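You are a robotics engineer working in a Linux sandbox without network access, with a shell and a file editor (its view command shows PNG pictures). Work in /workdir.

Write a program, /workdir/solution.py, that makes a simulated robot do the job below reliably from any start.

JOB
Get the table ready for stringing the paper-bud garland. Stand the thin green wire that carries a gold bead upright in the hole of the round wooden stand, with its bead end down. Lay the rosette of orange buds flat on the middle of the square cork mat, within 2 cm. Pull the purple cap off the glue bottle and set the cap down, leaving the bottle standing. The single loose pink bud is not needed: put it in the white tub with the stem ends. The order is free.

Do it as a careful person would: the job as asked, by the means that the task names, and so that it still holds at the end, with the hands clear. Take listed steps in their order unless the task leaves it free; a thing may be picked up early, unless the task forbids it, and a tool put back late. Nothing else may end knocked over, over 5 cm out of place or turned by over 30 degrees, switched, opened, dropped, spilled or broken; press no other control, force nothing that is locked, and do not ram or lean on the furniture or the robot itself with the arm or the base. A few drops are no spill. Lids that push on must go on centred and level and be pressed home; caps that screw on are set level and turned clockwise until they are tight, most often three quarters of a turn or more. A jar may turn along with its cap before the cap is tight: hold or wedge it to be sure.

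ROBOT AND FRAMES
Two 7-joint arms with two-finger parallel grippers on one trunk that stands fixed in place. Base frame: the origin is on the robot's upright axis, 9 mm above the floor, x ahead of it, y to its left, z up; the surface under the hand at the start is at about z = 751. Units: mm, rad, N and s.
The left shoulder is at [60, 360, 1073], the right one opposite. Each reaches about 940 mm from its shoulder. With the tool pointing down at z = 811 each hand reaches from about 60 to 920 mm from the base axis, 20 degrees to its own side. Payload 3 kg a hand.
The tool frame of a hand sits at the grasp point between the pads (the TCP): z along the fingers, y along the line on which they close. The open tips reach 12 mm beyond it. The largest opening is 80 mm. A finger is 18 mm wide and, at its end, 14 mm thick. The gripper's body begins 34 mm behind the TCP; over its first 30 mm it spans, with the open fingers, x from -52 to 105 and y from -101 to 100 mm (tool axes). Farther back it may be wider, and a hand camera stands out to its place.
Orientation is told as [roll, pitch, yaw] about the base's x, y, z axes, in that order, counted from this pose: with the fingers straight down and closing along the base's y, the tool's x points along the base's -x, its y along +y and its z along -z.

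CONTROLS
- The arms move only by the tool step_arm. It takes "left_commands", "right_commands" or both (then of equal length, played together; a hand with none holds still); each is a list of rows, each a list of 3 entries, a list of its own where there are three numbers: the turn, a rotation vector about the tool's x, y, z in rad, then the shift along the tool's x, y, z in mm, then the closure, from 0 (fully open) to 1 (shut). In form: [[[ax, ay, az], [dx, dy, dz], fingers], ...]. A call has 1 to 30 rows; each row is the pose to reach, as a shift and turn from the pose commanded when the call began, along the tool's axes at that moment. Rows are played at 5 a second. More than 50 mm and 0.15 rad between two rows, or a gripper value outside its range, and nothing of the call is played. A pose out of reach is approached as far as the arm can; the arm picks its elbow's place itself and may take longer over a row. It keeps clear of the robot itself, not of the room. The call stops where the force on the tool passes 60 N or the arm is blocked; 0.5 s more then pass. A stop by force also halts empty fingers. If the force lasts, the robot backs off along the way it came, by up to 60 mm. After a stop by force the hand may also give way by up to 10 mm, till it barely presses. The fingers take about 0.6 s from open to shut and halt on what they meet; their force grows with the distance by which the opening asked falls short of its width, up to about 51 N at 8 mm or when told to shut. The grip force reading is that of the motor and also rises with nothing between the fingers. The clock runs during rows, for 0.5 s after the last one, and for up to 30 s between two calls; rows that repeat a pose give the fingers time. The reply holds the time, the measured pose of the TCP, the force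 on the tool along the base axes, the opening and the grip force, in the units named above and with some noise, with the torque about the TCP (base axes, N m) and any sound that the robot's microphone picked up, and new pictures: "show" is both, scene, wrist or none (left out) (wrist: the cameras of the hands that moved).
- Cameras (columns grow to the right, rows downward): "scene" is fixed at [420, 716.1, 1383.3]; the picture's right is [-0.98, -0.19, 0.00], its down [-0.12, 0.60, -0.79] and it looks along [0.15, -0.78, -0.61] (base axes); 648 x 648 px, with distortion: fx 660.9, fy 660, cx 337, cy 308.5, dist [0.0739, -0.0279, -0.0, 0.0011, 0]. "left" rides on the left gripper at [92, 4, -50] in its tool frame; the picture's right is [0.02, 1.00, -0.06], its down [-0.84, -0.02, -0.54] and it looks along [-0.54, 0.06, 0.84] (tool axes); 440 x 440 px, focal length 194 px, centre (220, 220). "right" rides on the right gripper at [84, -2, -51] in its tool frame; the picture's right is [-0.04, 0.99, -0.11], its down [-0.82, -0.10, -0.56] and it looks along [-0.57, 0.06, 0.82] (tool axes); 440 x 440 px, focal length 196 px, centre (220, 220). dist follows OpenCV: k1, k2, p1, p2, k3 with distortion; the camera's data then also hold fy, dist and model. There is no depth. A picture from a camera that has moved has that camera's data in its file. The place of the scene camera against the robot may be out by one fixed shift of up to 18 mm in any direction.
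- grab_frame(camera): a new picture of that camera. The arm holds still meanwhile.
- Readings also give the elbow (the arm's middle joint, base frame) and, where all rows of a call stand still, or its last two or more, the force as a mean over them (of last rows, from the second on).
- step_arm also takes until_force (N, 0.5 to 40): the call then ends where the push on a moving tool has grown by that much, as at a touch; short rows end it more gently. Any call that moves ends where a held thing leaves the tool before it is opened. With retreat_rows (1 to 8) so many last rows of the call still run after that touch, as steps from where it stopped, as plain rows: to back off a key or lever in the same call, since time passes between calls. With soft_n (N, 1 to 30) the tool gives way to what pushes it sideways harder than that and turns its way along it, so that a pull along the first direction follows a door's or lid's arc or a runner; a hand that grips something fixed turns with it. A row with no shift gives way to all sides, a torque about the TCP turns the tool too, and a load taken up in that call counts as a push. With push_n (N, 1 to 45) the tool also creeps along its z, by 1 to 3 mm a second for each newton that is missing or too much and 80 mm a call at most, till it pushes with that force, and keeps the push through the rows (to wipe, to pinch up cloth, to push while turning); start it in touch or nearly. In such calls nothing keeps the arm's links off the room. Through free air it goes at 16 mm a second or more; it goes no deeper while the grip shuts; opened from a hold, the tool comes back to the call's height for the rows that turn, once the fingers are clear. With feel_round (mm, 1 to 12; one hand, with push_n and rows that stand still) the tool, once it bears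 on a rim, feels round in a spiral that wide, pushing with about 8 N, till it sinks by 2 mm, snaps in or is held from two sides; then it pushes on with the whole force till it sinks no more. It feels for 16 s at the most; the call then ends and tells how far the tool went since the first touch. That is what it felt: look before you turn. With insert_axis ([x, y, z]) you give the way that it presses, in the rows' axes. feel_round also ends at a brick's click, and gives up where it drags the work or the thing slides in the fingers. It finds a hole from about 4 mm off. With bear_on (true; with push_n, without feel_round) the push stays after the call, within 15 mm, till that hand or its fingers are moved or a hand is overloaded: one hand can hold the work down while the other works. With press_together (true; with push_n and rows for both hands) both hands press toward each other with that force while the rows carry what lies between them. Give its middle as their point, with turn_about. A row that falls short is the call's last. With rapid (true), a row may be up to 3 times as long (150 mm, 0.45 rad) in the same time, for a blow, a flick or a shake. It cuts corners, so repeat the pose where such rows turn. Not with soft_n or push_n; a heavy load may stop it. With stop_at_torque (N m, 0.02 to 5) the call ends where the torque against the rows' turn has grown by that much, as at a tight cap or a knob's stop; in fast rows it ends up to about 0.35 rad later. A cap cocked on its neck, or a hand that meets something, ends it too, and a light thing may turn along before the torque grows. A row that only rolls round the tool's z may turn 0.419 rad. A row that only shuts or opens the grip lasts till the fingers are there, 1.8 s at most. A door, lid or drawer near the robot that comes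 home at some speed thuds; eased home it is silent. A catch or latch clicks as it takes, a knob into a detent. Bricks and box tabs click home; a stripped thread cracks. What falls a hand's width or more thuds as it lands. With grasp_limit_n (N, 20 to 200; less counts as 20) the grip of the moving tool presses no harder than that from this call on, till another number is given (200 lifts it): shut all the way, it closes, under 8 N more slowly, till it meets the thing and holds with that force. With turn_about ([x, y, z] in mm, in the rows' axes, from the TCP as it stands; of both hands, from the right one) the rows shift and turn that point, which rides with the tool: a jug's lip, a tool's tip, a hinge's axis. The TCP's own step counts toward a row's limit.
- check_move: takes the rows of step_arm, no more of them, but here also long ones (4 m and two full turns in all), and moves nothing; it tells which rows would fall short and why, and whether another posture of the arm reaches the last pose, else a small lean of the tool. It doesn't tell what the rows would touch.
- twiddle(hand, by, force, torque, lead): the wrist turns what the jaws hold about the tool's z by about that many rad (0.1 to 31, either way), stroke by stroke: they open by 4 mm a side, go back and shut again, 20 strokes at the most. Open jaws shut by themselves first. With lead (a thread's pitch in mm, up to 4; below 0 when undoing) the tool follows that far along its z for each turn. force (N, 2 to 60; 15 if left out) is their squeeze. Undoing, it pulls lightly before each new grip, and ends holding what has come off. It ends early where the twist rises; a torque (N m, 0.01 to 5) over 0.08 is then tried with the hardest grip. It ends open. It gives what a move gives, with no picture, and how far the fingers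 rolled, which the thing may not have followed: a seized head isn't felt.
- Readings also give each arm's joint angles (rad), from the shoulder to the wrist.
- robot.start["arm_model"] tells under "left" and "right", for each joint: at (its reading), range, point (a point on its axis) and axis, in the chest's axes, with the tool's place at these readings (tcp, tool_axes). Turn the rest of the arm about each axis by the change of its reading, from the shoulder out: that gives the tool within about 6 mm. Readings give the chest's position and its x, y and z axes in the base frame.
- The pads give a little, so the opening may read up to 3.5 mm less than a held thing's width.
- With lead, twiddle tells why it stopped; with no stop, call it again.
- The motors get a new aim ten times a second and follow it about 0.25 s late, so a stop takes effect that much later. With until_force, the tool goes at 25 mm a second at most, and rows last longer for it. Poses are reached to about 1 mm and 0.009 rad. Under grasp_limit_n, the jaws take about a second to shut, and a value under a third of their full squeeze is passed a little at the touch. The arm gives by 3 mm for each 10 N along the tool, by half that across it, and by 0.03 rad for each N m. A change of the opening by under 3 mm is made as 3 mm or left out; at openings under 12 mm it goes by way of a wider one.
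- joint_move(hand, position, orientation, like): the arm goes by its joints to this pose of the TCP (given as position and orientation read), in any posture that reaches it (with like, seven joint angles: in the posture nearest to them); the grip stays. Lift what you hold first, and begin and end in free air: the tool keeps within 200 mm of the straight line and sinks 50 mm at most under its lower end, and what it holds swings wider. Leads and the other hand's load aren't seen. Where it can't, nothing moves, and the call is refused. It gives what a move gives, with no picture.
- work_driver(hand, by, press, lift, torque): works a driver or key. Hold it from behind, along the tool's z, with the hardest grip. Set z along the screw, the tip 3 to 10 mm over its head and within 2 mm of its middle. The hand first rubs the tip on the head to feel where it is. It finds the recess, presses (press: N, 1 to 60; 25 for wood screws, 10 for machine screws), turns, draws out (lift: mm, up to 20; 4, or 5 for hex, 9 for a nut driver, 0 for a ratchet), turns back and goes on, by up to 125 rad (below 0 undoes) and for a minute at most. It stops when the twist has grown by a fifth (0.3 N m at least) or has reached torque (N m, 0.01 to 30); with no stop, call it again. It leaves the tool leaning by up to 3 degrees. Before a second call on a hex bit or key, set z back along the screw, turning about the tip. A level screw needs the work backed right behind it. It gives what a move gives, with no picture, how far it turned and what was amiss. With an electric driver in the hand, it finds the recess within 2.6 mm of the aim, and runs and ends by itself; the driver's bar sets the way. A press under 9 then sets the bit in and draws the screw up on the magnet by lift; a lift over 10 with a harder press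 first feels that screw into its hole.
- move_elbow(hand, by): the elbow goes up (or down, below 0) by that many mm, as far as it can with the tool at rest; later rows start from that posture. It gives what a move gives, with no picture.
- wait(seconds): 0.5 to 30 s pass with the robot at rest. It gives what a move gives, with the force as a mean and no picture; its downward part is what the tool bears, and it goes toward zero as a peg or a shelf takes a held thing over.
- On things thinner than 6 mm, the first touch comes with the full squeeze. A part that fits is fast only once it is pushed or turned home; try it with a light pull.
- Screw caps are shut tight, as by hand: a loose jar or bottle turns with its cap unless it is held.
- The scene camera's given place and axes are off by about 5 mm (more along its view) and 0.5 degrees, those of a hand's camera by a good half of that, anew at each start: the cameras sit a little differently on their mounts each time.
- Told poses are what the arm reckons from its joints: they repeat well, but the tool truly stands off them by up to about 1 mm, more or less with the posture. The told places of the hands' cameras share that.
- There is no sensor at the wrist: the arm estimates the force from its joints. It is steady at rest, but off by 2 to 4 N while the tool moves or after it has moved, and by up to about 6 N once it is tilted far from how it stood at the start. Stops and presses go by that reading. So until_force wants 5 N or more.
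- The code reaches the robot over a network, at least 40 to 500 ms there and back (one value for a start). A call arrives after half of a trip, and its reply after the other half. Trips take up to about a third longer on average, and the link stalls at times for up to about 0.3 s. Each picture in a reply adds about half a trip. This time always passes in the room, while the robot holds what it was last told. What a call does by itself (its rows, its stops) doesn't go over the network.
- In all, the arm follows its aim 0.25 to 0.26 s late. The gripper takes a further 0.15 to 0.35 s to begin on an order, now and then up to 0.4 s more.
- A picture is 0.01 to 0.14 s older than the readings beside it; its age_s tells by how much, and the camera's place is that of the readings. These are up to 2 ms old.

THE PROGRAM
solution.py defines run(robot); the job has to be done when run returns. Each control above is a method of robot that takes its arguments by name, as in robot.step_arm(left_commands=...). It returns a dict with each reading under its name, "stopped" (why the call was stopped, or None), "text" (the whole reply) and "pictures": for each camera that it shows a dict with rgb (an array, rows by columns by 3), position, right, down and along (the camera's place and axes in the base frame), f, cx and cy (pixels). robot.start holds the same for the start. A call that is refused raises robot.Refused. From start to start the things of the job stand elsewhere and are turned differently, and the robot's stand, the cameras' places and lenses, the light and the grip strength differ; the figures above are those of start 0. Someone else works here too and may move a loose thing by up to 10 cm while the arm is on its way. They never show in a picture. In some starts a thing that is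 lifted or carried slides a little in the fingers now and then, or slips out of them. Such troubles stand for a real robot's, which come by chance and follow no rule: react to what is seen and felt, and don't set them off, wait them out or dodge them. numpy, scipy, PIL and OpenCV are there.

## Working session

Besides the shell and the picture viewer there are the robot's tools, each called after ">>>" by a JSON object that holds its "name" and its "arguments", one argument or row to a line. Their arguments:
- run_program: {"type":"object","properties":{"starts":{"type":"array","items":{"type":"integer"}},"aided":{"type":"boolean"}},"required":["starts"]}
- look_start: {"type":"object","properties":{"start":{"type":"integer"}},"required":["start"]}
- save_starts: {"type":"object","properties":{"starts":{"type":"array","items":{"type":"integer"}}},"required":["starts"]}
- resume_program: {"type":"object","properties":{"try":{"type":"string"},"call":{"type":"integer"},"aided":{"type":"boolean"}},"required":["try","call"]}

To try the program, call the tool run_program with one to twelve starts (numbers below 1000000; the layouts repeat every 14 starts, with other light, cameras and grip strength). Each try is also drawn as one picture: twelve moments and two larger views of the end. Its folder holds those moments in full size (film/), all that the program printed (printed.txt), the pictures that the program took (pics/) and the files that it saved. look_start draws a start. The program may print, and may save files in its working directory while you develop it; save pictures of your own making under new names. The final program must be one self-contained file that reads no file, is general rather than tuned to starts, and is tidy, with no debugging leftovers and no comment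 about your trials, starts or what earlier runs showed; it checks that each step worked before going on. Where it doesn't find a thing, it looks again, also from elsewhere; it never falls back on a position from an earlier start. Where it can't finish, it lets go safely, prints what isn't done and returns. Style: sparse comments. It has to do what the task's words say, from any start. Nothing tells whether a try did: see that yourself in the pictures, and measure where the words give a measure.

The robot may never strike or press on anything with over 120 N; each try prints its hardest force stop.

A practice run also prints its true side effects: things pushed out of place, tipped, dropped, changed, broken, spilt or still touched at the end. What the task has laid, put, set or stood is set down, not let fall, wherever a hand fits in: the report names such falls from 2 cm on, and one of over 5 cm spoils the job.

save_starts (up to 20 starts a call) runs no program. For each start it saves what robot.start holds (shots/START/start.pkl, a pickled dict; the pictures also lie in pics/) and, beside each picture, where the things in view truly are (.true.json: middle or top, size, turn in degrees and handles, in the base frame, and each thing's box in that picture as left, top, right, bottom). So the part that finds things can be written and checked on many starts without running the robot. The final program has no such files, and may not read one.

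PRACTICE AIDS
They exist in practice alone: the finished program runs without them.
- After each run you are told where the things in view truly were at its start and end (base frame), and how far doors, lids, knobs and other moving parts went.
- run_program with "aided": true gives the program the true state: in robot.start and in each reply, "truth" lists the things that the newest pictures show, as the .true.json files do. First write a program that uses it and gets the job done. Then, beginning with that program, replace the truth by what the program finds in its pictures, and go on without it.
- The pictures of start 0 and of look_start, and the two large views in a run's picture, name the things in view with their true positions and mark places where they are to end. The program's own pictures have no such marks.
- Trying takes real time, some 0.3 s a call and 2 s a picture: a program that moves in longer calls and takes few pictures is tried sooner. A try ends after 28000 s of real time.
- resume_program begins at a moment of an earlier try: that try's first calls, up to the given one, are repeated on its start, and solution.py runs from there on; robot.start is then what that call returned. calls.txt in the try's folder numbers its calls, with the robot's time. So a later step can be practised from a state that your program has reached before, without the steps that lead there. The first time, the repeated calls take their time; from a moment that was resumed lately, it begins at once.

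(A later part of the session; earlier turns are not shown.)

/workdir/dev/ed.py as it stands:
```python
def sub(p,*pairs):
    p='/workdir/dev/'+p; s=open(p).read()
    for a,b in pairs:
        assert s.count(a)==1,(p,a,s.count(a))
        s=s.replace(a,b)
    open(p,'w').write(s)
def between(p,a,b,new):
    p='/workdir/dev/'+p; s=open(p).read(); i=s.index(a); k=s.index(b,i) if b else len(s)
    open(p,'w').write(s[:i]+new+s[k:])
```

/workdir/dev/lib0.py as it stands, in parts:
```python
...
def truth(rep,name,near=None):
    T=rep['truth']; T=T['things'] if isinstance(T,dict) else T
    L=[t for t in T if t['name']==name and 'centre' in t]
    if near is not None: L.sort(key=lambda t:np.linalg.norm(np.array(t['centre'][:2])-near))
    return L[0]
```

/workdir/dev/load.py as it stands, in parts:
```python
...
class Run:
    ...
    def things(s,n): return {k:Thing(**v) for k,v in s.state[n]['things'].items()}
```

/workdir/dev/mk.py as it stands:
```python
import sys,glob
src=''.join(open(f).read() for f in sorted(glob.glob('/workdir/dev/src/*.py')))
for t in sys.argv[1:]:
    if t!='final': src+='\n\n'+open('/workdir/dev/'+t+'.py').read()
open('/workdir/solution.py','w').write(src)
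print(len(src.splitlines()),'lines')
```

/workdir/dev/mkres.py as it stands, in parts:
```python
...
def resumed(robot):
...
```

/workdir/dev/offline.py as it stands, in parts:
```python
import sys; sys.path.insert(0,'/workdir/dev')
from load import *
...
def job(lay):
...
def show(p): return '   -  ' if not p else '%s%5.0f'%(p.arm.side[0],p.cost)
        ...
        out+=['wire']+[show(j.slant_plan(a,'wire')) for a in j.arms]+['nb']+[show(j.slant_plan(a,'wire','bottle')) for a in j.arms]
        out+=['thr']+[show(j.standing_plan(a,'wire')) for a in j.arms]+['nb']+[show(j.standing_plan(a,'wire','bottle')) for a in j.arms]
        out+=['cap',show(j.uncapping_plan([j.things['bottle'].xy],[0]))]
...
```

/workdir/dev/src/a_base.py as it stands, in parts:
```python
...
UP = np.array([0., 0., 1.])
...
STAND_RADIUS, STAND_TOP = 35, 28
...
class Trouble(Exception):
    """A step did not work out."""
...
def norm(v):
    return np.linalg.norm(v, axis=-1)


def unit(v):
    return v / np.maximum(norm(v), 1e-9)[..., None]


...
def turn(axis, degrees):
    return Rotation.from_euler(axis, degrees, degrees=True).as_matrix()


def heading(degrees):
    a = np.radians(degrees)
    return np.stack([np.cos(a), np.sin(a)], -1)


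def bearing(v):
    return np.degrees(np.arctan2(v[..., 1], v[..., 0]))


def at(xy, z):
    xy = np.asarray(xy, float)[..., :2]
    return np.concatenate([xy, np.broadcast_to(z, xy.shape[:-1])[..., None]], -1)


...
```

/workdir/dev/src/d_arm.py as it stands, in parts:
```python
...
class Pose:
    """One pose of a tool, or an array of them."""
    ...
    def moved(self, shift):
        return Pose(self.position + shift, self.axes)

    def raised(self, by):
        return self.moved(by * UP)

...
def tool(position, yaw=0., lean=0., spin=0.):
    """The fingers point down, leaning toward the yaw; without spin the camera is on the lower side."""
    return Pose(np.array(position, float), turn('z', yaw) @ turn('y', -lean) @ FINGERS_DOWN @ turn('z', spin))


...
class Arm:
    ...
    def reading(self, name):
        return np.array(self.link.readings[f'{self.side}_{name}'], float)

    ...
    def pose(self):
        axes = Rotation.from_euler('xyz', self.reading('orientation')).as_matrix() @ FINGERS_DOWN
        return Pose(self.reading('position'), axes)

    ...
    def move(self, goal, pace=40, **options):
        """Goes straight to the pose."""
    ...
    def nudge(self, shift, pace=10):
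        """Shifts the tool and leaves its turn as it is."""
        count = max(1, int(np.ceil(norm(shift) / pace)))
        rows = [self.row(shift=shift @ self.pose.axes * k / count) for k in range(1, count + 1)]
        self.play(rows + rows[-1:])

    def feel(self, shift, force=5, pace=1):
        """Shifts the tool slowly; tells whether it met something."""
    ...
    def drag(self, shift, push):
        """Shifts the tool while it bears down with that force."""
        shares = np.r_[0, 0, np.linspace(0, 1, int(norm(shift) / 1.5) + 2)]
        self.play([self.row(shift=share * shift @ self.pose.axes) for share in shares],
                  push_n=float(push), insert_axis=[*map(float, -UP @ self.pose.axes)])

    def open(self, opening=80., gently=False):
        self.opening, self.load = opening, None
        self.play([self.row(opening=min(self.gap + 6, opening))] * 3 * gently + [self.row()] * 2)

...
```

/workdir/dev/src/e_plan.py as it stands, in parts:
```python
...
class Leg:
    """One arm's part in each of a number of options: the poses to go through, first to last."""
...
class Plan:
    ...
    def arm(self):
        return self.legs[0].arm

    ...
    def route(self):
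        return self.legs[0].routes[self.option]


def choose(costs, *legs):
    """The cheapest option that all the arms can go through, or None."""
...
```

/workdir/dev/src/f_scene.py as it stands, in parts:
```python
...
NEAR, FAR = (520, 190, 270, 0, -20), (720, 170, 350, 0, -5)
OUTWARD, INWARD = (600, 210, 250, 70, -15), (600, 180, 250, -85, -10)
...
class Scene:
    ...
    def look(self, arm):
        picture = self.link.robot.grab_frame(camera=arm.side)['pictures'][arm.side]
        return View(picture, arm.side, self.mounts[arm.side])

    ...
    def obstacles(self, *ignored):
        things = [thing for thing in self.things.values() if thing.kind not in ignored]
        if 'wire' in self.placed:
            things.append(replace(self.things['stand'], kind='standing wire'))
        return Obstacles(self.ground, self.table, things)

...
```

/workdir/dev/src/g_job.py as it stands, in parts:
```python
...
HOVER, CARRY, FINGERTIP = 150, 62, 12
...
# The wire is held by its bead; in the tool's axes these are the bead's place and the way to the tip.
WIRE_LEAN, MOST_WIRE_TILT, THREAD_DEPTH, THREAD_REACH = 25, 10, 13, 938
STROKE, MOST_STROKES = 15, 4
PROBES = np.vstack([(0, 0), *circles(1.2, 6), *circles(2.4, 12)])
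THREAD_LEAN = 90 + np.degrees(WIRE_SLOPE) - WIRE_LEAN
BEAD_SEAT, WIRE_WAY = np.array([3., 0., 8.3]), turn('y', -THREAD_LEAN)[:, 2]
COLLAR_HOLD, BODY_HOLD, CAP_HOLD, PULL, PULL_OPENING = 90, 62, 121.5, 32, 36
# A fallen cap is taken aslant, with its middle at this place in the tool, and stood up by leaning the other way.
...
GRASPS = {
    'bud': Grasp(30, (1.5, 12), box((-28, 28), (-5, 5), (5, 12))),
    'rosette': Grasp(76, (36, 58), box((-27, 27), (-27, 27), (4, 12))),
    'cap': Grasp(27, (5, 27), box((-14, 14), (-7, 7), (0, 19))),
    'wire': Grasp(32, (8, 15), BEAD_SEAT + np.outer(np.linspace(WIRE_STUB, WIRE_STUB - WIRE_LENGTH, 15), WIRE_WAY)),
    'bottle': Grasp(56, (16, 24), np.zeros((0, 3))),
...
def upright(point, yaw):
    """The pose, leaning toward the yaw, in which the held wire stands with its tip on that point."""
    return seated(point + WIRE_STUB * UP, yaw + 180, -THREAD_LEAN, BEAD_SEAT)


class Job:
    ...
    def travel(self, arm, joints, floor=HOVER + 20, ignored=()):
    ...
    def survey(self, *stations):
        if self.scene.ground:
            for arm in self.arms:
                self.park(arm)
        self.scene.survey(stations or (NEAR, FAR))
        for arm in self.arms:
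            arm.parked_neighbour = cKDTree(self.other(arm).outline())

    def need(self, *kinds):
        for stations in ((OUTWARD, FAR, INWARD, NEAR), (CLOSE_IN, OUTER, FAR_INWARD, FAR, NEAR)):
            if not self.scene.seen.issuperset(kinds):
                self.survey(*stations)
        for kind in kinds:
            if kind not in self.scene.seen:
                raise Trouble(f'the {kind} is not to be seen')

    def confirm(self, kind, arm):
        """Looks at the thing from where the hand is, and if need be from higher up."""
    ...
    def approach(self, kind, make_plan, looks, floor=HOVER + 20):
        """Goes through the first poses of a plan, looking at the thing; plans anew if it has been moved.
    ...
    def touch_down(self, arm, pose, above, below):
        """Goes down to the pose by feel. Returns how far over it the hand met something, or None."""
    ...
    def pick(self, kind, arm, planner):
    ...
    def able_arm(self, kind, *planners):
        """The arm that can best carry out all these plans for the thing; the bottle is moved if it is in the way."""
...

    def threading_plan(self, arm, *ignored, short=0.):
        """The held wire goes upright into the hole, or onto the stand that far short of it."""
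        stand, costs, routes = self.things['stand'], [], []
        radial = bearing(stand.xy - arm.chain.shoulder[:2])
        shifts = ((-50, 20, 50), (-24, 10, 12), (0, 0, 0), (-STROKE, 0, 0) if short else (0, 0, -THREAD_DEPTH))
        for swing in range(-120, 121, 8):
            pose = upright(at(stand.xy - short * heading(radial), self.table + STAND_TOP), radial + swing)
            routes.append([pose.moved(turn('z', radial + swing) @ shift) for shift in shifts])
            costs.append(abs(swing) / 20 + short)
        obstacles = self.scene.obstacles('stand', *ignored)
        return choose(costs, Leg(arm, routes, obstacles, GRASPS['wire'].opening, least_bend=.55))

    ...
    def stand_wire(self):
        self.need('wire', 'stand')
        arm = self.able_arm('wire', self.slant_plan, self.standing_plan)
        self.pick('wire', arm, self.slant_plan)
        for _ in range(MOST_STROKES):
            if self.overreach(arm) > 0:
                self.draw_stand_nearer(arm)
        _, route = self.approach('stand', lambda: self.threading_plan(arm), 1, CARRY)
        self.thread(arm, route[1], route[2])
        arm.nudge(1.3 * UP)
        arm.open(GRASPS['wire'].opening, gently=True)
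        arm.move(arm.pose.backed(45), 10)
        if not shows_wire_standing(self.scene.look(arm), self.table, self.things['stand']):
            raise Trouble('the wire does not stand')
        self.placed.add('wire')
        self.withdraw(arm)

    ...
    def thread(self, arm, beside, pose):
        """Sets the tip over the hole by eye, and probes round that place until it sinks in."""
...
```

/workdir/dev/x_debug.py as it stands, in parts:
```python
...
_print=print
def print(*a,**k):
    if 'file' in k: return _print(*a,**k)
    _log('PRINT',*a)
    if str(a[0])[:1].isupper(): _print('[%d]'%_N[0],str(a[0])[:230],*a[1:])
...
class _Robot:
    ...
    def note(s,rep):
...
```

```bash
cd /workdir; for r in runs/026_start10 runs/026_start4; do echo "== $r"; grep -A28 -m1 ">> draw\|drawing_plan" $r/trace.txt | sed -E 's/ +/ /g' | cut -c1-170 | head -26; done; grep -n "" runs/040_start10/calls.txt | sed -n 12,18p | cut -c1-120
```

```text
== runs/026_start10
[ 13 22] < drawing_plan left ('left', 34.1, np.int64(32), [0.2, 1.0, 0.1, 1.2, 1.5, 0.3, 1.3]) (0.4s)
[ 14 28] l 13 [ 739.3 278.7 1092. ] gap 11.7 0.2 F [-0.8 1.5 0.3] q [-0.1 0.2 0.2 1.9 0.8 0.7 0.8] 
[ 15 31] l 13 [879.4 159.4 861.8] gap 11.7 0.0 F [-1.2 0.9 -0.4] q [0. 1. 0.4 1.2 1.3 0.2 1.3] 
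[ 16 32] l 2 [878.4 158.9 860.4] gap 11.7 0.2 F [0. 2.4 0.6] q [0. 1. 0.4 1.2 1.3 0.2 1.3] 
[ 17 32] grab_frame {'camera': 'left'}
[ 17 33] < locate stand ([936.2, 142.8], 0.0, 0, 0.89) (0.1s)
[ 18 35] l 6 [926.8 147. 818.5] gap 11.7 0.1 F [-1.9 1.3 1.2] q [0.2 1.4 0.2 0.8 1.1 0.3 1.7] 
[ 19 37] l 7 {'until_force': 5} [927.1 146.7 809.9] gap 11.7 0.1 F [0.4 2.9 1.1] q [0.2 1.4 0.2 0.7 1.1 0.3 1.7] TOUCH
[ 20 39] l 2 [927.2 147. 809.9] gap 11.7 0.1 F [-0.4 2.8 6. ] q [0.2 1.4 0.2 0.7 1.1 0.3 1.7] 
[ 21 44] l 12 [897.9 154. 809.9] gap 11.7 0.4 F [-0.5 1.7 4.6] q [0.1 1.2 0.3 1. 1.2 0.2 1.4] 
[ 21 44] truth stand [937.0, 143.0, 782.0] 125.0 0 
[ 22 46] l 2 [897.1 154. 818.3] gap 11.7 0.0 F [-1.5 2.3 -0.4] q [0.1 1.2 0.3 1. 1.2 0.2 1.4] 
[ 23 48] l 5 [849.4 166.4 861.3] gap 11.7 0.1 F [-0.6 2.1 -0.4] q [-0.1 1. 0.5 1.4 1.4 0.1 1.1] 
[ 24 48] grab_frame {'camera': 'left'}
[ 24 48] < locate stand ([935.0, 143.6], 0.0, 0, 0.98) (0.0s)
[ 24 48] >> survey
[ 25 52] l 14 [ 717.4 265.3 1102.8] gap 79.9 0.1 F [-0.6 1.8 0.2] q [-0.2 0.1 0.3 2. 0.8 0.6 0.8] 
[ 26 55] l 13 [ 399.6 429.1 1088.7] gap 79.9 0.1 F [0.9 0.7 1.2] q [-0.3 -0.7 0.1 2.6 0. 1.2 -0.2] 
[ 27 57] l 8 [ 519.9 189.7 1037.7] gap 79.9 0.1 F [-0.9 0.7 0.7] q [-0.1 0.1 0.4 2. 0.1 1.4 0.3] 
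[ 27 57] r 8 [ 520.3 -190.1 1038.3] gap 80.1 0.0 F [ 0.8 -0.6 1.2] q [-0. 0.1 0.3 2. 0.1 1.4 0.3] 
[ 28 58] grab_frame {'camera': 'left'}
[ 29 58] grab_frame {'camera': 'right'}
[ 30 60] l 6 [ 719.8 170.5 1118.3] gap 79.9 0.2 F [-0.7 0.7 0.9] q [-0. 0.5 0.4 1.2 -0.2 1.5 0.4] 
[ 30 60] r 6 [ 720.2 -170.3 1117.7] gap 80.1 0.0 F [ 0.2 0.7 -1.1] q [ 0.1 0.5 0.3 1.2 -0.1 1.5 0.3] 
[ 31 61] grab_frame {'camera': 'left'}
[ 32 61] grab_frame {'camera': 'right'}
== runs/026_start4
[ 13 23] < drawing_plan left ('left', 62.0, np.int64(55), [0.4, 1.0, 0.1, 1.2, 2.0, 0.3, 0.9]) (1.4s)
[ 14 29] l 13 [ 744.4 211.8 1106. ] gap 12.6 0.1 F [ 0.4 -1. -1.3] q [0. 0.2 0.1 1.9 1. 0.6 0.6] 
[ 15 31] l 13 [844.4 49.1 858. ] gap 12.6 0.0 F [ 1.6 -0.1 -0.6] q [0.2 1.1 0.4 1.2 1.8 0.2 0.9] 
[ 16 32] l 2 [844.2 50.7 857.3] gap 12.6 0.0 F [ 2.6 0.5 -1. ] q [0.2 1.1 0.4 1.2 1.8 0.2 0.9] 
[ 17 33] grab_frame {'camera': 'left'}
[ 17 33] < locate stand ([914.2, 18.4], 0.0, 0, 1.0) (0.2s)
[ 18 34] l 6 [889.7 30.4 816.7] gap 12.6 0.1 F [ 3.1 0.3 -1.4] q [0.3 1.4 0.2 0.7 1.5 0.2 1.4] 
[ 19 37] l 7 {'until_force': 5} [890.2 29.8 808.2] gap 12.6 0.2 F [ 2.8 -0.6 -0.3] q [0.3 1.4 0.2 0.7 1.4 0.2 1.4] TOUCH
[ 20 38] l 2 [890.3 29.7 808.2] gap 12.6 0.2 F [2.9 0. 2.2] q [0.3 1.4 0.2 0.7 1.4 0.2 1.4] 
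[ 21 40] l 11 [862. 40.6 806.9] gap 12.6 0.0 F [ 3.1 -1.1 -1.1] q [0.2 1.3 0.4 0.9 1.7 0.2 1. ] 
[ 22 42] l 2 [861.7 41.1 817.2] gap 12.6 0.0 F [ 4. -0.9 -0.4] q [0.2 1.2 0.4 1. 1.7 0.2 1. ] 
[ 23 43] l 5 [815.7 59.8 858.1] gap 12.6 0.1 F [ 3. 0.5 -2.3] q [0.1 1. 0.5 1.3 2. 0.1 0.6] 
[ 24 44] grab_frame {'camera': 'left'}
[ 24 44] < locate stand ([915.0, 18.4], 0.0, 0, 1.0) (0.0s)
[ 24 44] >> survey
[ 25 47] l 14 [ 725.2 199.6 1120. ] gap 80.0 0.1 F [ 2.5 0.2 -1.2] q [-0.2 0.2 0.4 1.9 1. 0.6 0.5] 
[ 26 50] l 13 [ 399.6 430. 1087.6] gap 80.0 0.1 F [1. 1.1 1.4] q [-0.4 -0.7 0.2 2.6 0.1 1.2 -0.3] 
[ 27 52] l 8 [ 519.8 190.9 1036.3] gap 80.0 0.1 F [-1.2 1. 0.4] q [-0.2 0.1 0.5 2. 0.1 1.4 0.3] 
[ 27 52] r 8 [ 519.2 -189.6 1036.8] gap 80.0 0.0 F [-0.8 -1.3 0.3] q [-0. 0.1 0.4 2. 0.1 1.4 0.3] 
[ 28 52] grab_frame {'camera': 'left'}
[ 29 53] grab_frame {'camera': 'right'}
[ 30 55] l 6 [ 719.8 169.4 1116.3] gap 80.0 0.1 F [-0.6 1.4 0.6] q [-0. 0.5 0.5 1.2 -0.2 1.5 0.4] 
[ 30 55] r 6 [ 720.3 -170.7 1117.1] gap 80.0 0.1 F [-0.4 -0.6 0.1] q [ 0.1 0.5 0.3 1.2 -0.1 1.5 0.4] 
[ 31 55] grab_frame {'camera': 'left'}
[ 32 56] grab_frame {'camera': 'right'}
[ 33 58] l 11 [ 399.9 430.1 1086. ] gap 80.0 0.0 F [-0.3 0.8 -0.3] q [-0.4 -0.7 0.2 2.6 0.1 1.1 -0.3] 
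12:12 15.8 s grab_frame
13:13 19.5 s step_arm
14:14 28.5 s step_arm
15:15 29.9 s step_arm
16:16 30.4 s grab_frame
17:17 32.3 s step_arm
18:18 32.6 s grab_frame
```

```bash
cd /workdir; cat > dev/x_e.py <<'EOF'
def run(robot):
    j,r=resumed(robot); arm=min(j.arms,key=j.overreach)
    def say(tag): _print(tag,arm.pose.position-j.table*UP,'F',arm.reading('contact_force'),'stand',r.truth['stand'])
    try:
      for first,(opening,roll,push,sign) in enumerate(((8,0,8,1),(8,0,18,1),(80,14,8,1),(80,14,18,1))):
        st=j.things['stand']; st.xy=np.array(r.truth['stand'][0][:2]); radial=bearing(st.xy-arm.chain.shoulder[:2]); back=at(-heading(radial),0.)
        routes=[];costs=[]
        for swing,lean in product((-20,-10,0,10,20),(35,40,45,50)):
            P=tool(at(st.xy-12*heading(radial),j.table+STAND_TOP),radial+swing,lean,180)
            P=Pose(P.position,Rotation.from_rotvec(np.radians(roll)*at(heading(radial+swing),0.)).as_matrix()@P.axes)
            side=np.sign(P.axes[2,1]) if roll else 0
            P=P.moved(-P.axes@np.array([-9,side*opening/2,12]))
            routes.append([P.moved(40*back).raised(50),P.raised(8),P]); costs.append(abs(swing)/10)
        p=choose(costs,Leg(arm,routes,j.scene.obstacles('stand'),opening,.55))
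        arm.opening=opening
        if not first: j.travel(arm,p.starts[0])
        else: arm.move(p.route[0])
        arm.move(p.route[1],15); say('over')
        arm.feel(-14*UP); say('touch')
        arm.drag(8*back,push); j.scene.look(arm); say('push %s %s'%(roll,push))
        arm.nudge(15*UP)
    finally: _pickle.dump(_PICS,open('state.pkl','wb'))
EOF
python dev/mkres.py 040_start10 16 x_e
```

```text
1786 lines
```

>>> {"name": "resume_program", "arguments": {
  "try": "040_start10",
  "call": 13,
  "aided": true
}}

```text
start 10: the program ran to its end; ended at 76 s after 25 calls; force stops 0; side effects: wire stand is still touched; picture: runs/041_start10/film.png
truly, at the start (base frame, mm): garland wire middle [479.0, 90.0, 772.0], turned -83.0 degrees; wire stand middle [938.0, 143.0, 782.0], turned 125.0 degrees; bud rosette middle [586.0, 7.0, 772.0], turned 89.0 degrees; cork mat top [687.0, 11.0, 774.0], turned -99.0 degrees; glue bottle middle [612.0, -124.0, 830.0], turned -11.0 degrees; dyed paper bud middle [568.0, 226.0, 771.0], turned 120.0 degrees; white tub middle [709.0, 190.0, 784.0], turned -74.0 degrees; glue cap middle [612.0, -124.0, 884.0], turned -11.0 degrees; awl middle [657.0, -317.0, 775.0], turned -86.0 degrees; cork mat middle [687.0, 11.0, 771.0], turned -96.0 degrees; medium-stemmed paper bud middle [735.0, 359.0, 776.0], turned 64.0 degrees; long-stemmed paper bud middle [756.0, 344.0, 775.0], turned -11.0 degrees; medium-stemmed paper bud middle [759.0, 350.0, 776.0], turned -30.0 degrees; medium-stemmed paper bud middle [748.0, 405.0, 776.0], turned -66.0 degrees; medium-stemmed paper bud middle [742.0, 431.0, 776.0], turned -36.0 degrees; short-stemmed paper bud middle [781.0, 307.0, 776.0], turned -104.0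 degrees
truly, at the end (base frame, mm): garland wire middle [479.0, 90.0, 772.0], turned -83.0 degrees; wire stand middle [923.0, 147.0, 782.0], turned 124.0 degrees; bud rosette middle [586.0, 7.0, 772.0], turned 89.0 degrees; cork mat top [687.0, 11.0, 774.0], turned -99.0 degrees; glue bottle middle [612.0, -124.0, 830.0], turned -11.0 degrees; white tub middle [709.0, 190.0, 784.0], turned -74.0 degrees; white card disc middle [854.0, 187.0, 768.0], turned -114.0 degrees; printed card disc middle [813.0, 164.0, 768.0], turned -86.0 degrees; printed card disc middle [790.0, 145.0, 769.0], turned -96.0 degrees; white card disc middle [784.0, 105.0, 768.0], turned -80.0 degrees; white card disc middle [770.0, 138.0, 770.0], turned -86.0 degrees; printed card disc middle [761.0, 88.0, 768.0], turned -69.0 degrees; long-stemmed paper bud middle [878.0, 312.0, 776.0], turned 22.0 degrees; short-stemmed paper bud middle [832.0, 306.0, 776.0], turned 126.0 degrees; long-stemmed paper bud middle [876.0, 317.0, 775.0], turned 5.0 degrees; short-stemmed paper bud middle [802.0, 304.0, 776.0], turned 156.0 degrees
truly, parts that move: desk fan vanes turns from 0 (shut) to 180 (open) degrees: 0 at the start, 0 to 0 on the way, 0 at the end
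over [924.3 146.1  49.5] F [-1.   2.4  1.5] stand ([938.0, 143.0, 782.0], 125.0, 0)
touch [924.2 146.5  41.7] F [-1.2  1.1  3. ] stand ([938.0, 142.0, 782.0], 125.0, 0)
push 0 8 [917.9 148.   41.4] F [1.6 1.3 8.2] stand ([932.0, 144.0, 782.0], 125.0, 0)
over [915.9 147.1  51. ] F [-1.6  1.7  1.2] stand ([930.0, 144.0, 782.0], 125.0, 0)
touch [916.5 146.5  41.4] F [-2.   1.3  2.4] stand ([931.0, 144.0, 782.0], 125.0, 0)
push 0 18 [911.  148.3  41.1] F [-1.2  0.6 18.2] stand ([932.0, 144.0, 782.0], 125.0, 0)
over [901.6 108.7  40.6] F [-1.1  2.1  1.1] stand ([931.0, 144.0, 782.0], 125.0, 0)
touch [902.  108.8  31.4] F [-1.   1.4  1.8] stand ([931.0, 144.0, 782.0], 125.0, 0)
push 14 8 [895.5 110.2  30.5] F [-0.3  0.5  8.6] stand ([925.0, 146.0, 782.0], 125.0, 0)
over [893.  109.4  41. ] F [-1.9  0.6  0.5] stand ([923.0, 146.0, 782.0], 125.0, 0)
touch [893.9 109.7  31.1] F [-2.2  0.7  0.6] stand ([923.0, 146.0, 782.0], 125.0, 0)
push 14 18 [888.6 110.9  29.6] F [ 0.1  1.4 18. ] stand ([924.0, 147.0, 782.0], 124.0, 0)
```

```bash
cd /workdir; grep "truth stand" runs/027_start10/trace.txt | head -3; cat > /tmp/e.py <<'EOF'
import sys; sys.path.insert(0,'/workdir/dev')
from ed import *
between('src/g_job.py',"    def threading_plan(self","        self.thread(arm, route[1], route[2])",'''    def threading_plan(self, arm, *ignored):
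        stand, costs, routes = self.things['stand'], [], []
        radial = bearing(stand.xy - arm.chain.shoulder[:2])
        for swing in range(-120, 121, 8):
            pose = upright(at(stand.xy, self.table + STAND_TOP), radial + swing)
            routes.append([pose.moved(turn('z', radial + swing) @ shift)
                           for shift in ((-50, 20, 50), (-24, 10, 12), (0, 0, 0), (0, 0, -THREAD_DEPTH))])
            costs.append(abs(swing) / 20)
        obstacles = self.scene.obstacles('stand', *ignored)
        return choose(costs, Leg(arm, routes, obstacles, GRASPS['wire'].opening, STRETCHED))

    def overreach(self, arm):
        return norm(at(self.things['stand'].xy, self.table + STAND_TOP) - arm.chain.shoulder) - THREAD_REACH

    def drawing_plan(self, arm, *ignored):
        """The open hand, rolled a little, comes down with the edge of its farther pad on the stand's near half."""
        stand, costs, routes = self.things['stand'], [], []
        radial = bearing(stand.xy - arm.chain.shoulder[:2])
        back = at(-heading(radial), 0.)
        for side, swing, lean, short in product((-1, 1), (10, 20, 30), (45, 53, 61), (8, 12, 16, 20, 24)):
            point = at(stand.xy, self.table + STAND_TOP) + short * back
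            pose = tool(point, radial + side * swing, lean, 180 - 10 * side)
            pose = pose.moved(-pose.axes @ (PAD_CORNER * (1, side, 1)))
            stroke = np.clip(self.overreach(arm) + 5, 6, STROKE)
            routes.append([pose.moved(40 * back).raised(50), pose, pose.moved(stroke * back)])
            costs.append(2 * short + self.overreach(arm))
        return choose(costs, Leg(arm, routes, self.scene.obstacles('stand', *ignored), 80, STRETCHED))

    def draw_stand_nearer(self):
        """Slides the stand the little way that it takes to reach its hole."""
        arm = self.able_arm('stand', self.drawing_plan)
        for push in DRAWING_PUSHES:
            _, (hover, touch, drawn) = self.approach('stand', lambda: self.drawing_plan(arm), 1, CARRY)
            if self.touch_down(arm, touch, 10, 8) is None:
                raise Trouble('the finger did not meet the stand')
            arm.drag(drawn.position - touch.position, push)
            arm.nudge(10 * UP)
            arm.move(hover.moved(drawn.position - touch.position), 20)
            self.confirm('stand', arm)
            if self.overreach(arm) < 0:
                return
        raise Trouble('the stand does not come nearer')

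    def stand_wire(self):
        self.need('wire', 'stand')
        if min(map(self.overreach, self.arms)) > 3:
            return self.draw_stand_nearer()
        arm = self.able_arm('wire', self.slant_plan, self.threading_plan)
        self.pick('wire', arm, self.slant_plan)
        _, route = self.approach('stand', lambda: self.threading_plan(arm), 1, CARRY)
''')
sub('src/g_job.py',
("THREAD_REACH = 25, 10, 13, 938\nSTROKE, MOST_STROKES = 15, 4\n","THREAD_REACH = 25, 10, 13, 938\n"),
("COLLAR_HOLD, BODY_HOLD","PAD_CORNER, STROKE, DRAWING_PUSHES, STRETCHED = np.array([-9, 40, FINGERTIP]), 18, (8, 8, 6, 10, 8), .55\nCOLLAR_HOLD, BODY_HOLD"))
EOF
python /tmp/e.py
sed -i 's/j.standing_plan(/j.threading_plan(/g' dev/offline.py
cat > /tmp/t.py <<'EOF'
import sys,time; sys.path.insert(0,'/workdir/dev')
from offline import *
opts=list(product((-1, 1), (10, 20, 30), (45, 53, 61), (8, 12, 16, 20, 24)))
for lay in (0,2,4,10):
  j=job(lay); a=min(j.arms,key=j.overreach)
  for extra in (0,10,10,10):
    j.things['stand'].xy=j.things['stand'].xy+extra*unit(j.things['stand'].xy-a.chain.shoulder[:2])
    t=time.time(); ps=[j.drawing_plan(a),j.drawing_plan(a,'bottle')]
    print(lay,round(j.overreach(a)+938),[(show(p),p and opts[p.option]) for p in ps],'%.1f'%(time.time()-t))
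EOF
python /tmp/t.py
cat > dev/x_draw.py <<'EOF'
def run(robot):
    r=_Robot(robot); r.note(robot.start); j=Job(r); _JOB.append(j)
    d=Arm.drag
    def drag(arm,shift,push):
        a=np.array(r.truth['stand'][0]); p=arm.pose.position; f=arm.reading('contact_force'); d(arm,shift,push); j.scene.look(arm)
        _print('drag',push,'asked %.0f tool %.0f stand %.0f'%(norm(shift),norm(arm.pose.position-p),norm(np.array(r.truth['stand'][0])-a)),'dF',arm.reading('contact_force')-f,r.truth['stand'][1:])
    Arm.drag=drag
    try:
        j.survey(NEAR,OUTWARD,FAR,INWARD); j.draw_stand_nearer()
    finally:
        _pickle.dump(_PICS,open('state.pkl','wb')); _pickle.dump(_GROUNDS,open('ground.pkl','wb'))
EOF
python dev/mk.py x_debug x_draw
```

```text
[  0     0]    truth stand [938.0, 143.0, 782.0] 125.0 0 
[ 15    31]    truth stand [955.0, 87.0, 782.0] 124.0 0 
0 956 [('   -  ', None), ('r   46', (1, 30, 53, 8))] 0.2
0 966 [('   -  ', None), ('r   58', (1, 30, 53, 8))] 0.1
0 975 [('   -  ', None), ('r   78', (1, 30, 61, 12))] 0.1
0 985 [('   -  ', None), ('r  105', (1, 30, 61, 20))] 0.1
2 952 [('r   41', (-1, 30, 45, 8)), ('r   40', (-1, 30, 53, 8))] 0.2
2 962 [('r   52', (1, 30, 53, 8)), ('r   52', (1, 30, 61, 8))] 0.3
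2 971 [('r   66', (1, 30, 53, 8)), ('r   65', (1, 30, 61, 8))] 0.4
2 981 [('r   94', (1, 30, 53, 16)), ('r   92', (1, 30, 61, 16))] 0.3
4 961 [('l   51', (-1, 30, 53, 8)), ('l   51', (-1, 30, 53, 8))] 0.3
4 971 [('l   65', (-1, 30, 53, 8)), ('l   65', (-1, 30, 53, 8))] 0.3
4 981 [('l   92', (-1, 30, 61, 16)), ('l   92', (-1, 30, 61, 16))] 0.2
4 990 [('   -  ', None), ('   -  ', None)] 0.1
10 946 [('l   34', (-1, 30, 53, 8)), ('l   34', (-1, 30, 53, 8))] 0.3
10 956 [('l   44', (-1, 30, 53, 8)), ('l   44', (-1, 30, 53, 8))] 0.2
10 965 [('l   56', (-1, 30, 53, 8)), ('l   56', (-1, 30, 53, 8))] 0.2
10 975 [('l   73', (-1, 30, 61, 8)), ('l   73', (-1, 30, 61, 8))] 0.3
1805 lines
```

```bash
cd /workdir; sed -i 's/product((-1, 1), (10, 20, 30), (45, 53, 61)/product((-1, 1), (10, 24, 32, 40), (45, 53, 61)/' dev/src/g_job.py; python dev/mk.py x_debug x_draw
```

```text
1805 lines
```

>>> {"name": "run_program", "arguments": {
  "starts": [10,28,46,30,38,60],
  "aided": true
}}

```text
start 10: the program crashed; ended at 125 s after 69 calls; force stops 0; side effects: none; picture: runs/042_start10/film.png
truly, at the start (base frame, mm): garland wire middle [479.0, 90.0, 772.0], turned -83.0 degrees; wire stand middle [938.0, 143.0, 782.0], turned 125.0 degrees; bud rosette middle [586.0, 7.0, 772.0], turned 89.0 degrees; cork mat top [687.0, 11.0, 774.0], turned -99.0 degrees; glue bottle middle [612.0, -124.0, 830.0], turned -11.0 degrees; dyed paper bud middle [568.0, 226.0, 771.0], turned 120.0 degrees; white tub middle [709.0, 190.0, 784.0], turned -74.0 degrees; glue cap middle [612.0, -124.0, 884.0], turned -11.0 degrees; awl middle [657.0, -317.0, 775.0], turned -86.0 degrees; cork mat middle [687.0, 11.0, 771.0], turned -96.0 degrees; medium-stemmed paper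 bud middle [735.0, 359.0, 776.0], turned 64.0 degrees; long-stemmed paper bud middle [756.0, 344.0, 775.0], turned -11.0 degrees; medium-stemmed paper bud middle [759.0, 350.0, 776.0], turned -30.0 degrees; medium-stemmed paper bud middle [748.0, 405.0, 776.0], turned -66.0 degrees; medium-stemmed paper bud middle [742.0, 431.0, 776.0], turned -36.0 degrees; short-stemmed paper bud middle [781.0, 307.0, 776.0], turned -104.0 degrees
truly, at the end (base frame, mm): wire stand middle [955.0, 212.0, 782.0], turned 125.0 degrees; bud rosette middle [586.0, 7.0, 772.0], turned 89.0 degrees; cork mat top [687.0, 11.0, 774.0], turned -99.0 degrees; glue bottle middle [612.0, -124.0, 830.0], turned -11.0 degrees; white tub middle [709.0, 190.0, 784.0], turned -74.0 degrees; white card disc middle [854.0, 187.0, 768.0], turned -114.0 degrees; printed card disc middle [813.0, 164.0, 768.0], turned -86.0 degrees; printed card disc middle [790.0, 145.0, 769.0], turned -96.0 degrees; printed card disc middle [792.0, 136.0, 768.0], turned -90.0 degrees; stem end middle [762.0, 168.0, 770.0], turned 139.0 degrees; white card disc middle [770.0, 138.0, 770.0], turned -86.0 degrees; long-stemmed paper bud middle [878.0, 312.0, 776.0], turned 22.0 degrees; white card disc middle [784.0, 105.0, 768.0], turned -80.0 degrees; long-stemmed paper bud middle [876.0, 317.0, 775.0], turned 5.0 degrees; long-stemmed paper bud middle [868.0, 332.0, 776.0], turned 35.0 degrees; long-stemmed paper bud middle [880.0, 336.0, 778.0], turned 87.0 degrees
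truly, parts that move: desk fan vanes turns from 0 (shut) to 180 (open) degrees: 0 at the start, 0 to 0 on the way, 0 at the end
drag 8 asked 13 tool 13 stand 0 dF [-0.4 -0.9  6.5] (125.0, 0)
drag 8 asked 12 tool 11 stand 0 dF [ 0.4 -1.5  6.6] (125.0, 0)
drag 6 asked 13 tool 13 stand 2 dF [ 1.7 -0.2  2.3] (125.0, 0)
drag 10 asked 11 tool 11 stand 0 dF [ 0.  -0.2  6.1] (125.0, 0)
drag 8 asked 12 tool 11 stand 1 dF [0.3 0.6 5.4] (125.0, 0)
Traceback (most recent call last):
  File "solution.py", line 1803, in run
    j.survey(NEAR,OUTWARD,FAR,INWARD); j.draw_stand_nearer()
                                       ~~~~~~~~~~~~~~~~~~~^^
  File "solution.py", line 1771, in g
    r=f(self,*a,**k)
  File "solution.py", line 1622, in draw_stand_nearer
    raise Trouble('the stand does not come nearer')
<run_path>.Trouble: the stand does not come nearer

start 28: the program crashed; ended at 150 s after 78 calls; force stops 0; side effects: none; picture: runs/042_start28/film.png
truly, at the start (base frame, mm): garland wire middle [477.0, 67.0, 755.0], turned -72.0 degrees; wire stand middle [920.0, -62.0, 765.0], turned 115.0 degrees; bud rosette middle [568.0, -70.0, 755.0], turned -78.0 degrees; cork mat top [670.0, -25.0, 757.0], turned -91.0 degrees; glue bottle middle [809.0, -97.0, 813.0], turned 62.0 degrees; dyed paper bud middle [493.0, 314.0, 754.0], turned -68.0 degrees; white tub middle [713.0, 153.0, 767.0], turned -98.0 degrees; awl middle [618.0, -356.0, 758.0], turned -92.0 degrees; glue cap middle [809.0, -97.0, 867.0], turned 62.0 degrees; cork mat middle [670.0, -25.0, 754.0], turned -88.0 degrees; medium-stemmed paper bud middle [769.0, 307.0, 759.0], turned 57.0 degrees; white card disc middle [744.0, 71.0, 751.0], turned -99.0 degrees; long-stemmed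 paper bud middle [788.0, 290.0, 758.0], turned -17.0 degrees; white card disc middle [754.0, 64.0, 752.0], turned -65.0 degrees; medium-stemmed paper bud middle [792.0, 297.0, 759.0], turned -37.0 degrees; white card disc middle [776.0, 83.0, 751.0], turned -99.0 degrees
truly, at the end (base frame, mm): garland wire middle [477.0, 67.0, 755.0], turned -72.0 degrees; wire stand middle [920.0, -62.0, 765.0], turned 115.0 degrees; bud rosette middle [568.0, -70.0, 755.0], turned -78.0 degrees; cork mat top [670.0, -25.0, 757.0], turned -91.0 degrees; glue bottle middle [559.0, -180.0, 813.0], turned 62.0 degrees; dyed paper bud middle [493.0, 314.0, 754.0], turned -68.0 degrees; white tub middle [713.0, 153.0, 767.0], turned -98.0 degrees; white card disc middle [796.0, 65.0, 751.0], turned -93.0 degrees; bud rosette middle [829.0, -200.0, 759.0], turned -92.0 degrees; printed card disc middle [822.0, 73.0, 751.0], turned -122.0 degrees; white card disc middle [754.0, 64.0, 752.0], turned -65.0 degrees; bud rosette middle [889.0, -203.0, 759.0], turned -58.0 degrees; printed card disc middle [875.0, 79.0, 751.0], turned -41.0 degrees; white card disc middle [776.0, 83.0, 751.0], turned -99.0 degrees; cork mat middle [670.0, -25.0, 754.0], turned -88.0 degrees; white card disc middle [744.0, 71.0, 751.0], turned -99.0 degrees
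truly, parts that move: desk fan vanes turns from 0 (shut) to 180 (open) degrees: 0 at the start, 0 to 0 on the way, 0 at the end
drag 8 asked 18 tool 18 stand 0 dF [-0.4  0.3  6.1] (115.0, 0)
drag 8 asked 18 tool 16 stand 0 dF [ 1.4 -0.7  5.4] (115.0, 0)
drag 6 asked 18 tool 18 stand 0 dF [ 0.8 -0.4  3.9] (115.0, 0)
drag 10 asked 18 tool 17 stand 0 dF [0.2 0.4 9.5] (115.0, 0)
drag 8 asked 18 tool 17 stand 0 dF [0.6 1.1 7.3] (115.0, 0)
Traceback (most recent call last):
  File "solution.py", line 1803, in run
    j.survey(NEAR,OUTWARD,FAR,INWARD); j.draw_stand_nearer()
                                       ~~~~~~~~~~~~~~~~~~~^^
  File "solution.py", line 1771, in g
    r=f(self,*a,**k)
  File "solution.py", line 1622, in draw_stand_nearer
    raise Trouble('the stand does not come nearer')
<run_path>.Trouble: the stand does not come nearer

start 46: the program crashed; ended at 35 s after 19 calls; force stops 0; side effects: none; picture: runs/042_start46/film.png
truly, at the start (base frame, mm): garland wire middle [486.0, 53.0, 770.0], turned -86.0 degrees; wire stand middle [915.0, 20.0, 780.0], turned -117.0 degrees; bud rosette middle [449.0, -54.0, 770.0], turned 6.0 degrees; cork mat top [690.0, -24.0, 772.0], turned -98.0 degrees; glue bottle middle [643.0, -230.0, 828.0], turned 83.0 degrees; dyed paper bud middle [601.0, 242.0, 769.0], turned -126.0 degrees; white tub middle [713.0, 152.0, 782.0], turned -90.0 degrees; glue cap middle [643.0, -230.0, 882.0], turned 83.0 degrees; awl middle [661.0, -370.0, 774.0], turned -88.0 degrees; stem end middle [729.0, 154.0, 768.0], turned -7.0 degrees; steel dish middle [663.0, 506.0, 780.0], turned -88.0 degrees; white card disc middle [740.0, 59.0, 767.0], turned -71.0 degrees; white card disc middle [782.0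, 90.0, 767.0], turned -88.0 degrees; black plate middle [855.0, 333.0, 777.0], turned -88.0 degrees; cork mat middle [690.0, -24.0, 769.0], turned -95.0 degrees; bud rosette middle [864.0, -265.0, 774.0], turned -71.0 degrees
truly, at the end (base frame, mm): garland wire middle [486.0, 53.0, 770.0], turned -86.0 degrees; wire stand middle [976.0, 80.0, 780.0], turned -117.0 degrees; bud rosette middle [449.0, -54.0, 770.0], turned 6.0 degrees; cork mat top [690.0, -24.0, 772.0], turned -98.0 degrees; glue bottle middle [643.0, -230.0, 828.0], turned 83.0 degrees; dyed paper bud middle [601.0, 242.0, 769.0], turned -126.0 degrees; white tub middle [713.0, 152.0, 782.0], turned -90.0 degrees; printed card disc middle [840.0, 51.0, 767.0], turned -77.0 degrees; white card disc middle [830.0, 46.0, 767.0], turned -97.0 degrees; printed card disc middle [814.0, 62.0, 767.0], turned -43.0 degrees; printed card disc middle [834.0, 77.0, 767.0], turned -71.0 degrees; white card disc middle [809.0, 61.0, 767.0], turned -43.0 degrees; printed card disc middle [834.0, 106.0, 767.0], turned -88.0 degrees; white card disc middle [782.0, 90.0, 767.0], turned -88.0 degrees; white card disc middle [852.0, 139.0, 767.0], turned -102.0 degrees; cork mat middle [690.0, -24.0, 769.0], turned -95.0 degrees
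truly, parts that move: desk fan vanes turns from 0 (shut) to 180 (open) degrees: 0 at the start, 0 to 0 on the way, 0 at the end
Traceback (most recent call last):
  File "solution.py", line 1803, in run
    j.survey(NEAR,OUTWARD,FAR,INWARD); j.draw_stand_nearer()
                                       ~~~~~~~~~~~~~~~~~~~^^
  File "solution.py", line 1771, in g
    r=f(self,*a,**k)
  File "solution.py", line 1615, in draw_stand_nearer
    raise Trouble('the finger did not meet the stand')
<run_path>.Trouble: the finger did not meet the stand

start 30: the program crashed; ended at 100 s after 64 calls; force stops 0; side effects: none; picture: runs/042_start30/film.png
truly, at the start (base frame, mm): garland wire middle [465.0, 61.0, 771.0], turned -105.0 degrees; wire stand middle [912.0, -39.0, 780.0], turned 3.0 degrees; bud rosette middle [372.0, -15.0, 771.0], turned 68.0 degrees; cork mat top [672.0, -60.0, 772.0], turned -114.0 degrees; glue bottle middle [717.0, -254.0, 828.0], turned -129.0 degrees; dyed paper bud middle [598.0, 368.0, 769.0], turned 126.0 degrees; white tub middle [729.0, 119.0, 782.0], turned -86.0 degrees; glue cap middle [717.0, -254.0, 882.0], turned -129.0 degrees; awl middle [639.0, -397.0, 774.0], turned -148.0 degrees; bud rosette middle [804.0, -303.0, 775.0], turned -77.0 degrees; bud rosette middle [808.0, -237.0, 775.0], turned -94.0 degrees; steel tray middle [835.0, -272.0, 773.0], turned -94.0 degrees; cork mat middle [672.0, -60.0, 769.0], turned -111.0 degrees; desk fan vanes middle [944.0, -368.0, 957.0], turned to 0.0 degrees (shut 0.0, open 180.0); bud rosette middle [867.0, -243.0, 774.0], turned -60.0 degrees; desk fan speed dial middle [937.0, -362.0, 814.0], turned to 0.0 degrees (shut 0.0, open 120.0)
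truly, at the end (base frame, mm): garland wire middle [465.0, 61.0, 771.0], turned -105.0 degrees; wire stand middle [912.0, -39.0, 780.0], turned 3.0 degrees; bud rosette middle [372.0, -15.0, 771.0], turned 68.0 degrees; cork mat top [672.0, -60.0, 772.0], turned -114.0 degrees; glue bottle middle [717.0, -254.0, 828.0], turned -129.0 degrees; dyed paper bud middle [598.0, 368.0, 769.0], turned 126.0 degrees; white tub middle [729.0, 119.0, 782.0], turned -86.0 degrees; printed card disc middle [795.0, -5.0, 768.0], turned -135.0 degrees; white card disc middle [798.0, -3.0, 768.0], turned -135.0 degrees; white card disc middle [795.0, 0.0, 767.0], turned -135.0 degrees; white card disc middle [799.0, 10.0, 767.0], turned -135.0 degrees; printed card disc middle [822.0, 28.0, 767.0], turned -107.0 degrees; white card disc middle [769.0, 21.0, 767.0], turned -90.0 degrees; bud rosette middle [808.0, -237.0, 775.0], turned -94.0 degrees; bud rosette middle [867.0, -243.0, 774.0], turned -60.0 degrees; printed card disc middle [803.0, 46.0, 767.0], turned -124.0 degrees
truly, parts that move: desk fan vanes turns from 0 (shut) to 180 (open) degrees: 0 at the start, 0 to 0 on the way, 0 at the end; desk fan speed dial turns from 0 (shut) to 120 (open) degrees: 0 at the start, 0 to 0 on the way, 0 at the end
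drag 8 asked 18 tool 18 stand 0 dF [0.7 0.9 4.7] (3.0, 0)
drag 8 asked 17 tool 17 stand 0 dF [0.  0.  5.4] (3.0, 0)
drag 6 asked 17 tool 18 stand 0 dF [-0.3 -0.4  1.4] (3.0, 0)
drag 10 asked 17 tool 16 stand 0 dF [0.3 1.2 6.2] (3.0, 0)
drag 8 asked 17 tool 17 stand 0 dF [0.6 0.5 2.3] (3.0, 0)
Traceback (most recent call last):
  File "solution.py", line 1803, in run
    j.survey(NEAR,OUTWARD,FAR,INWARD); j.draw_stand_nearer()
                                       ~~~~~~~~~~~~~~~~~~~^^
  File "solution.py", line 1771, in g
    r=f(self,*a,**k)
  File "solution.py", line 1622, in draw_stand_nearer
    raise Trouble('the stand does not come nearer')
<run_path>.Trouble: the stand does not come nearer

start 38: the program crashed; ended at 35 s after 19 calls; force stops 0; side effects: none; picture: runs/042_start38/film.png
truly, at the start (base frame, mm): garland wire middle [479.0, 90.0, 772.0], turned -83.0 degrees; wire stand middle [938.0, 143.0, 782.0], turned 125.0 degrees; bud rosette middle [586.0, 7.0, 772.0], turned 89.0 degrees; cork mat top [687.0, 11.0, 774.0], turned -99.0 degrees; glue bottle middle [612.0, -124.0, 830.0], turned -11.0 degrees; dyed paper bud middle [568.0, 226.0, 771.0], turned 120.0 degrees; white tub middle [709.0, 190.0, 784.0], turned -74.0 degrees; glue cap middle [612.0, -124.0, 884.0], turned -11.0 degrees; long-stemmed paper bud middle [756.0, 344.0, 775.0], turned -11.0 degrees; medium-stemmed paper bud middle [759.0, 350.0, 776.0], turned -30.0 degrees; medium-stemmed paper bud middle [748.0, 405.0, 776.0], turned -66.0 degrees; medium-stemmed paper bud middle [742.0, 431.0, 776.0], turned -36.0 degrees; long-stemmed paper bud middle [756.0, 407.0, 775.0], turned 137.0 degrees; awl middle [657.0, -317.0, 775.0], turned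 -86.0 degrees; short-stemmed paper bud middle [781.0, 307.0, 776.0], turned -104.0 degrees; steel dish middle [630.0, 559.0, 782.0], turned -86.0 degrees
truly, at the end (base frame, mm): garland wire middle [479.0, 90.0, 772.0], turned -83.0 degrees; wire stand middle [947.0, 86.0, 782.0], turned 124.0 degrees; bud rosette middle [586.0, 7.0, 772.0], turned 89.0 degrees; cork mat top [687.0, 11.0, 774.0], turned -99.0 degrees; glue bottle middle [612.0, -124.0, 830.0], turned -11.0 degrees; dyed paper bud middle [568.0, 226.0, 771.0], turned 120.0 degrees; white tub middle [709.0, 190.0, 784.0], turned -74.0 degrees; white card disc middle [854.0, 187.0, 768.0], turned -114.0 degrees; printed card disc middle [813.0, 164.0, 768.0], turned -86.0 degrees; printed card disc middle [792.0, 136.0, 768.0], turned -90.0 degrees; printed card disc middle [790.0, 145.0, 769.0], turned -96.0 degrees; white card disc middle [784.0, 105.0, 768.0], turned -80.0 degrees; white card disc middle [770.0, 138.0, 770.0], turned -86.0 degrees; white card disc middle [766.0, 137.0, 769.0], turned -86.0 degrees; printed card disc middle [761.0, 88.0, 768.0], turned -69.0 degrees; white card disc middle [762.0, 147.0, 768.0], turned -86.0 degrees
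truly, parts that move: desk fan vanes turns from 0 (shut) to 180 (open) degrees: 0 at the start, 0 to 0 on the way, 0 at the end
Traceback (most recent call last):
  File "solution.py", line 1803, in run
    j.survey(NEAR,OUTWARD,FAR,INWARD); j.draw_stand_nearer()
                                       ~~~~~~~~~~~~~~~~~~~^^
  File "solution.py", line 1771, in g
    r=f(self,*a,**k)
  File "solution.py", line 1615, in draw_stand_nearer
    raise Trouble('the finger did not meet the stand')
<run_path>.Trouble: the finger did not meet the stand

start 60: the program crashed; ended at 33 s after 19 calls; force stops 0; side effects: none; picture: runs/042_start60/film.png
truly, at the start (base frame, mm): garland wire middle [486.0, 53.0, 770.0], turned -86.0 degrees; wire stand middle [915.0, 20.0, 780.0], turned -117.0 degrees; bud rosette middle [449.0, -54.0, 770.0], turned 6.0 degrees; cork mat top [690.0, -24.0, 772.0], turned -98.0 degrees; glue bottle middle [643.0, -230.0, 828.0], turned 83.0 degrees; dyed paper bud middle [601.0, 242.0, 769.0], turned -126.0 degrees; white tub middle [713.0, 152.0, 782.0], turned -90.0 degrees; glue cap middle [643.0, -230.0, 882.0], turned 83.0 degrees; awl middle [661.0, -370.0, 774.0], turned -88.0 degrees; medium-stemmed paper bud middle [762.0, 303.0, 774.0], turned 62.0 degrees; long-stemmed paper bud middle [782.0, 287.0, 774.0], turned -12.0 degrees; medium-stemmed paper bud middle [786.0, 294.0, 774.0], turned -32.0 degrees; white card disc middle [740.0, 59.0, 767.0], turned -71.0 degrees; short-stemmed paper bud middle [806.0, 250.0, 774.0], turned -106.0 degrees; medium-stemmed paper bud middle [776.0, 348.0, 774.0], turned -68.0 degrees; white card disc middle [782.0, 90.0, 767.0], turned -88.0 degrees
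truly, at the end (base frame, mm): garland wire middle [486.0, 53.0, 770.0], turned -86.0 degrees; wire stand middle [888.0, -45.0, 780.0], turned -116.0 degrees; bud rosette middle [449.0, -54.0, 770.0], turned 6.0 degrees; cork mat top [690.0, -24.0, 772.0], turned -98.0 degrees; glue bottle middle [643.0, -230.0, 828.0], turned 83.0 degrees; white tub middle [713.0, 152.0, 782.0], turned -90.0 degrees; printed card disc middle [840.0, 51.0, 767.0], turned -77.0 degrees; white card disc middle [830.0, 46.0, 767.0], turned -97.0 degrees; printed card disc middle [814.0, 62.0, 767.0], turned -43.0 degrees; printed card disc middle [834.0, 77.0, 767.0], turned -71.0 degrees; white card disc middle [809.0, 62.0, 767.0], turned -43.0 degrees; printed card disc middle [834.0, 106.0, 767.0], turned -88.0 degrees; white card disc middle [740.0, 59.0, 767.0], turned -71.0 degrees; cork mat middle [690.0, -24.0, 769.0], turned -95.0 degrees; bud rosette middle [860.0, -199.0, 774.0], turned -88.0 degrees; bud rosette middle [920.0, -197.0, 774.0], turned -54.0 degrees
truly, parts that move: desk fan vanes turns from 0 (shut) to 180 (open) degrees: 0 at the start, 0 to 0 on the way, 0 at the end
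Traceback (most recent call last):
  File "solution.py", line 1803, in run
    j.survey(NEAR,OUTWARD,FAR,INWARD); j.draw_stand_nearer()
                                       ~~~~~~~~~~~~~~~~~~~^^
  File "solution.py", line 1771, in g
    r=f(self,*a,**k)
  File "solution.py", line 1615, in draw_stand_nearer
    raise Trouble('the finger did not meet the stand')
<run_path>.Trouble: the finger did not meet the stand
```

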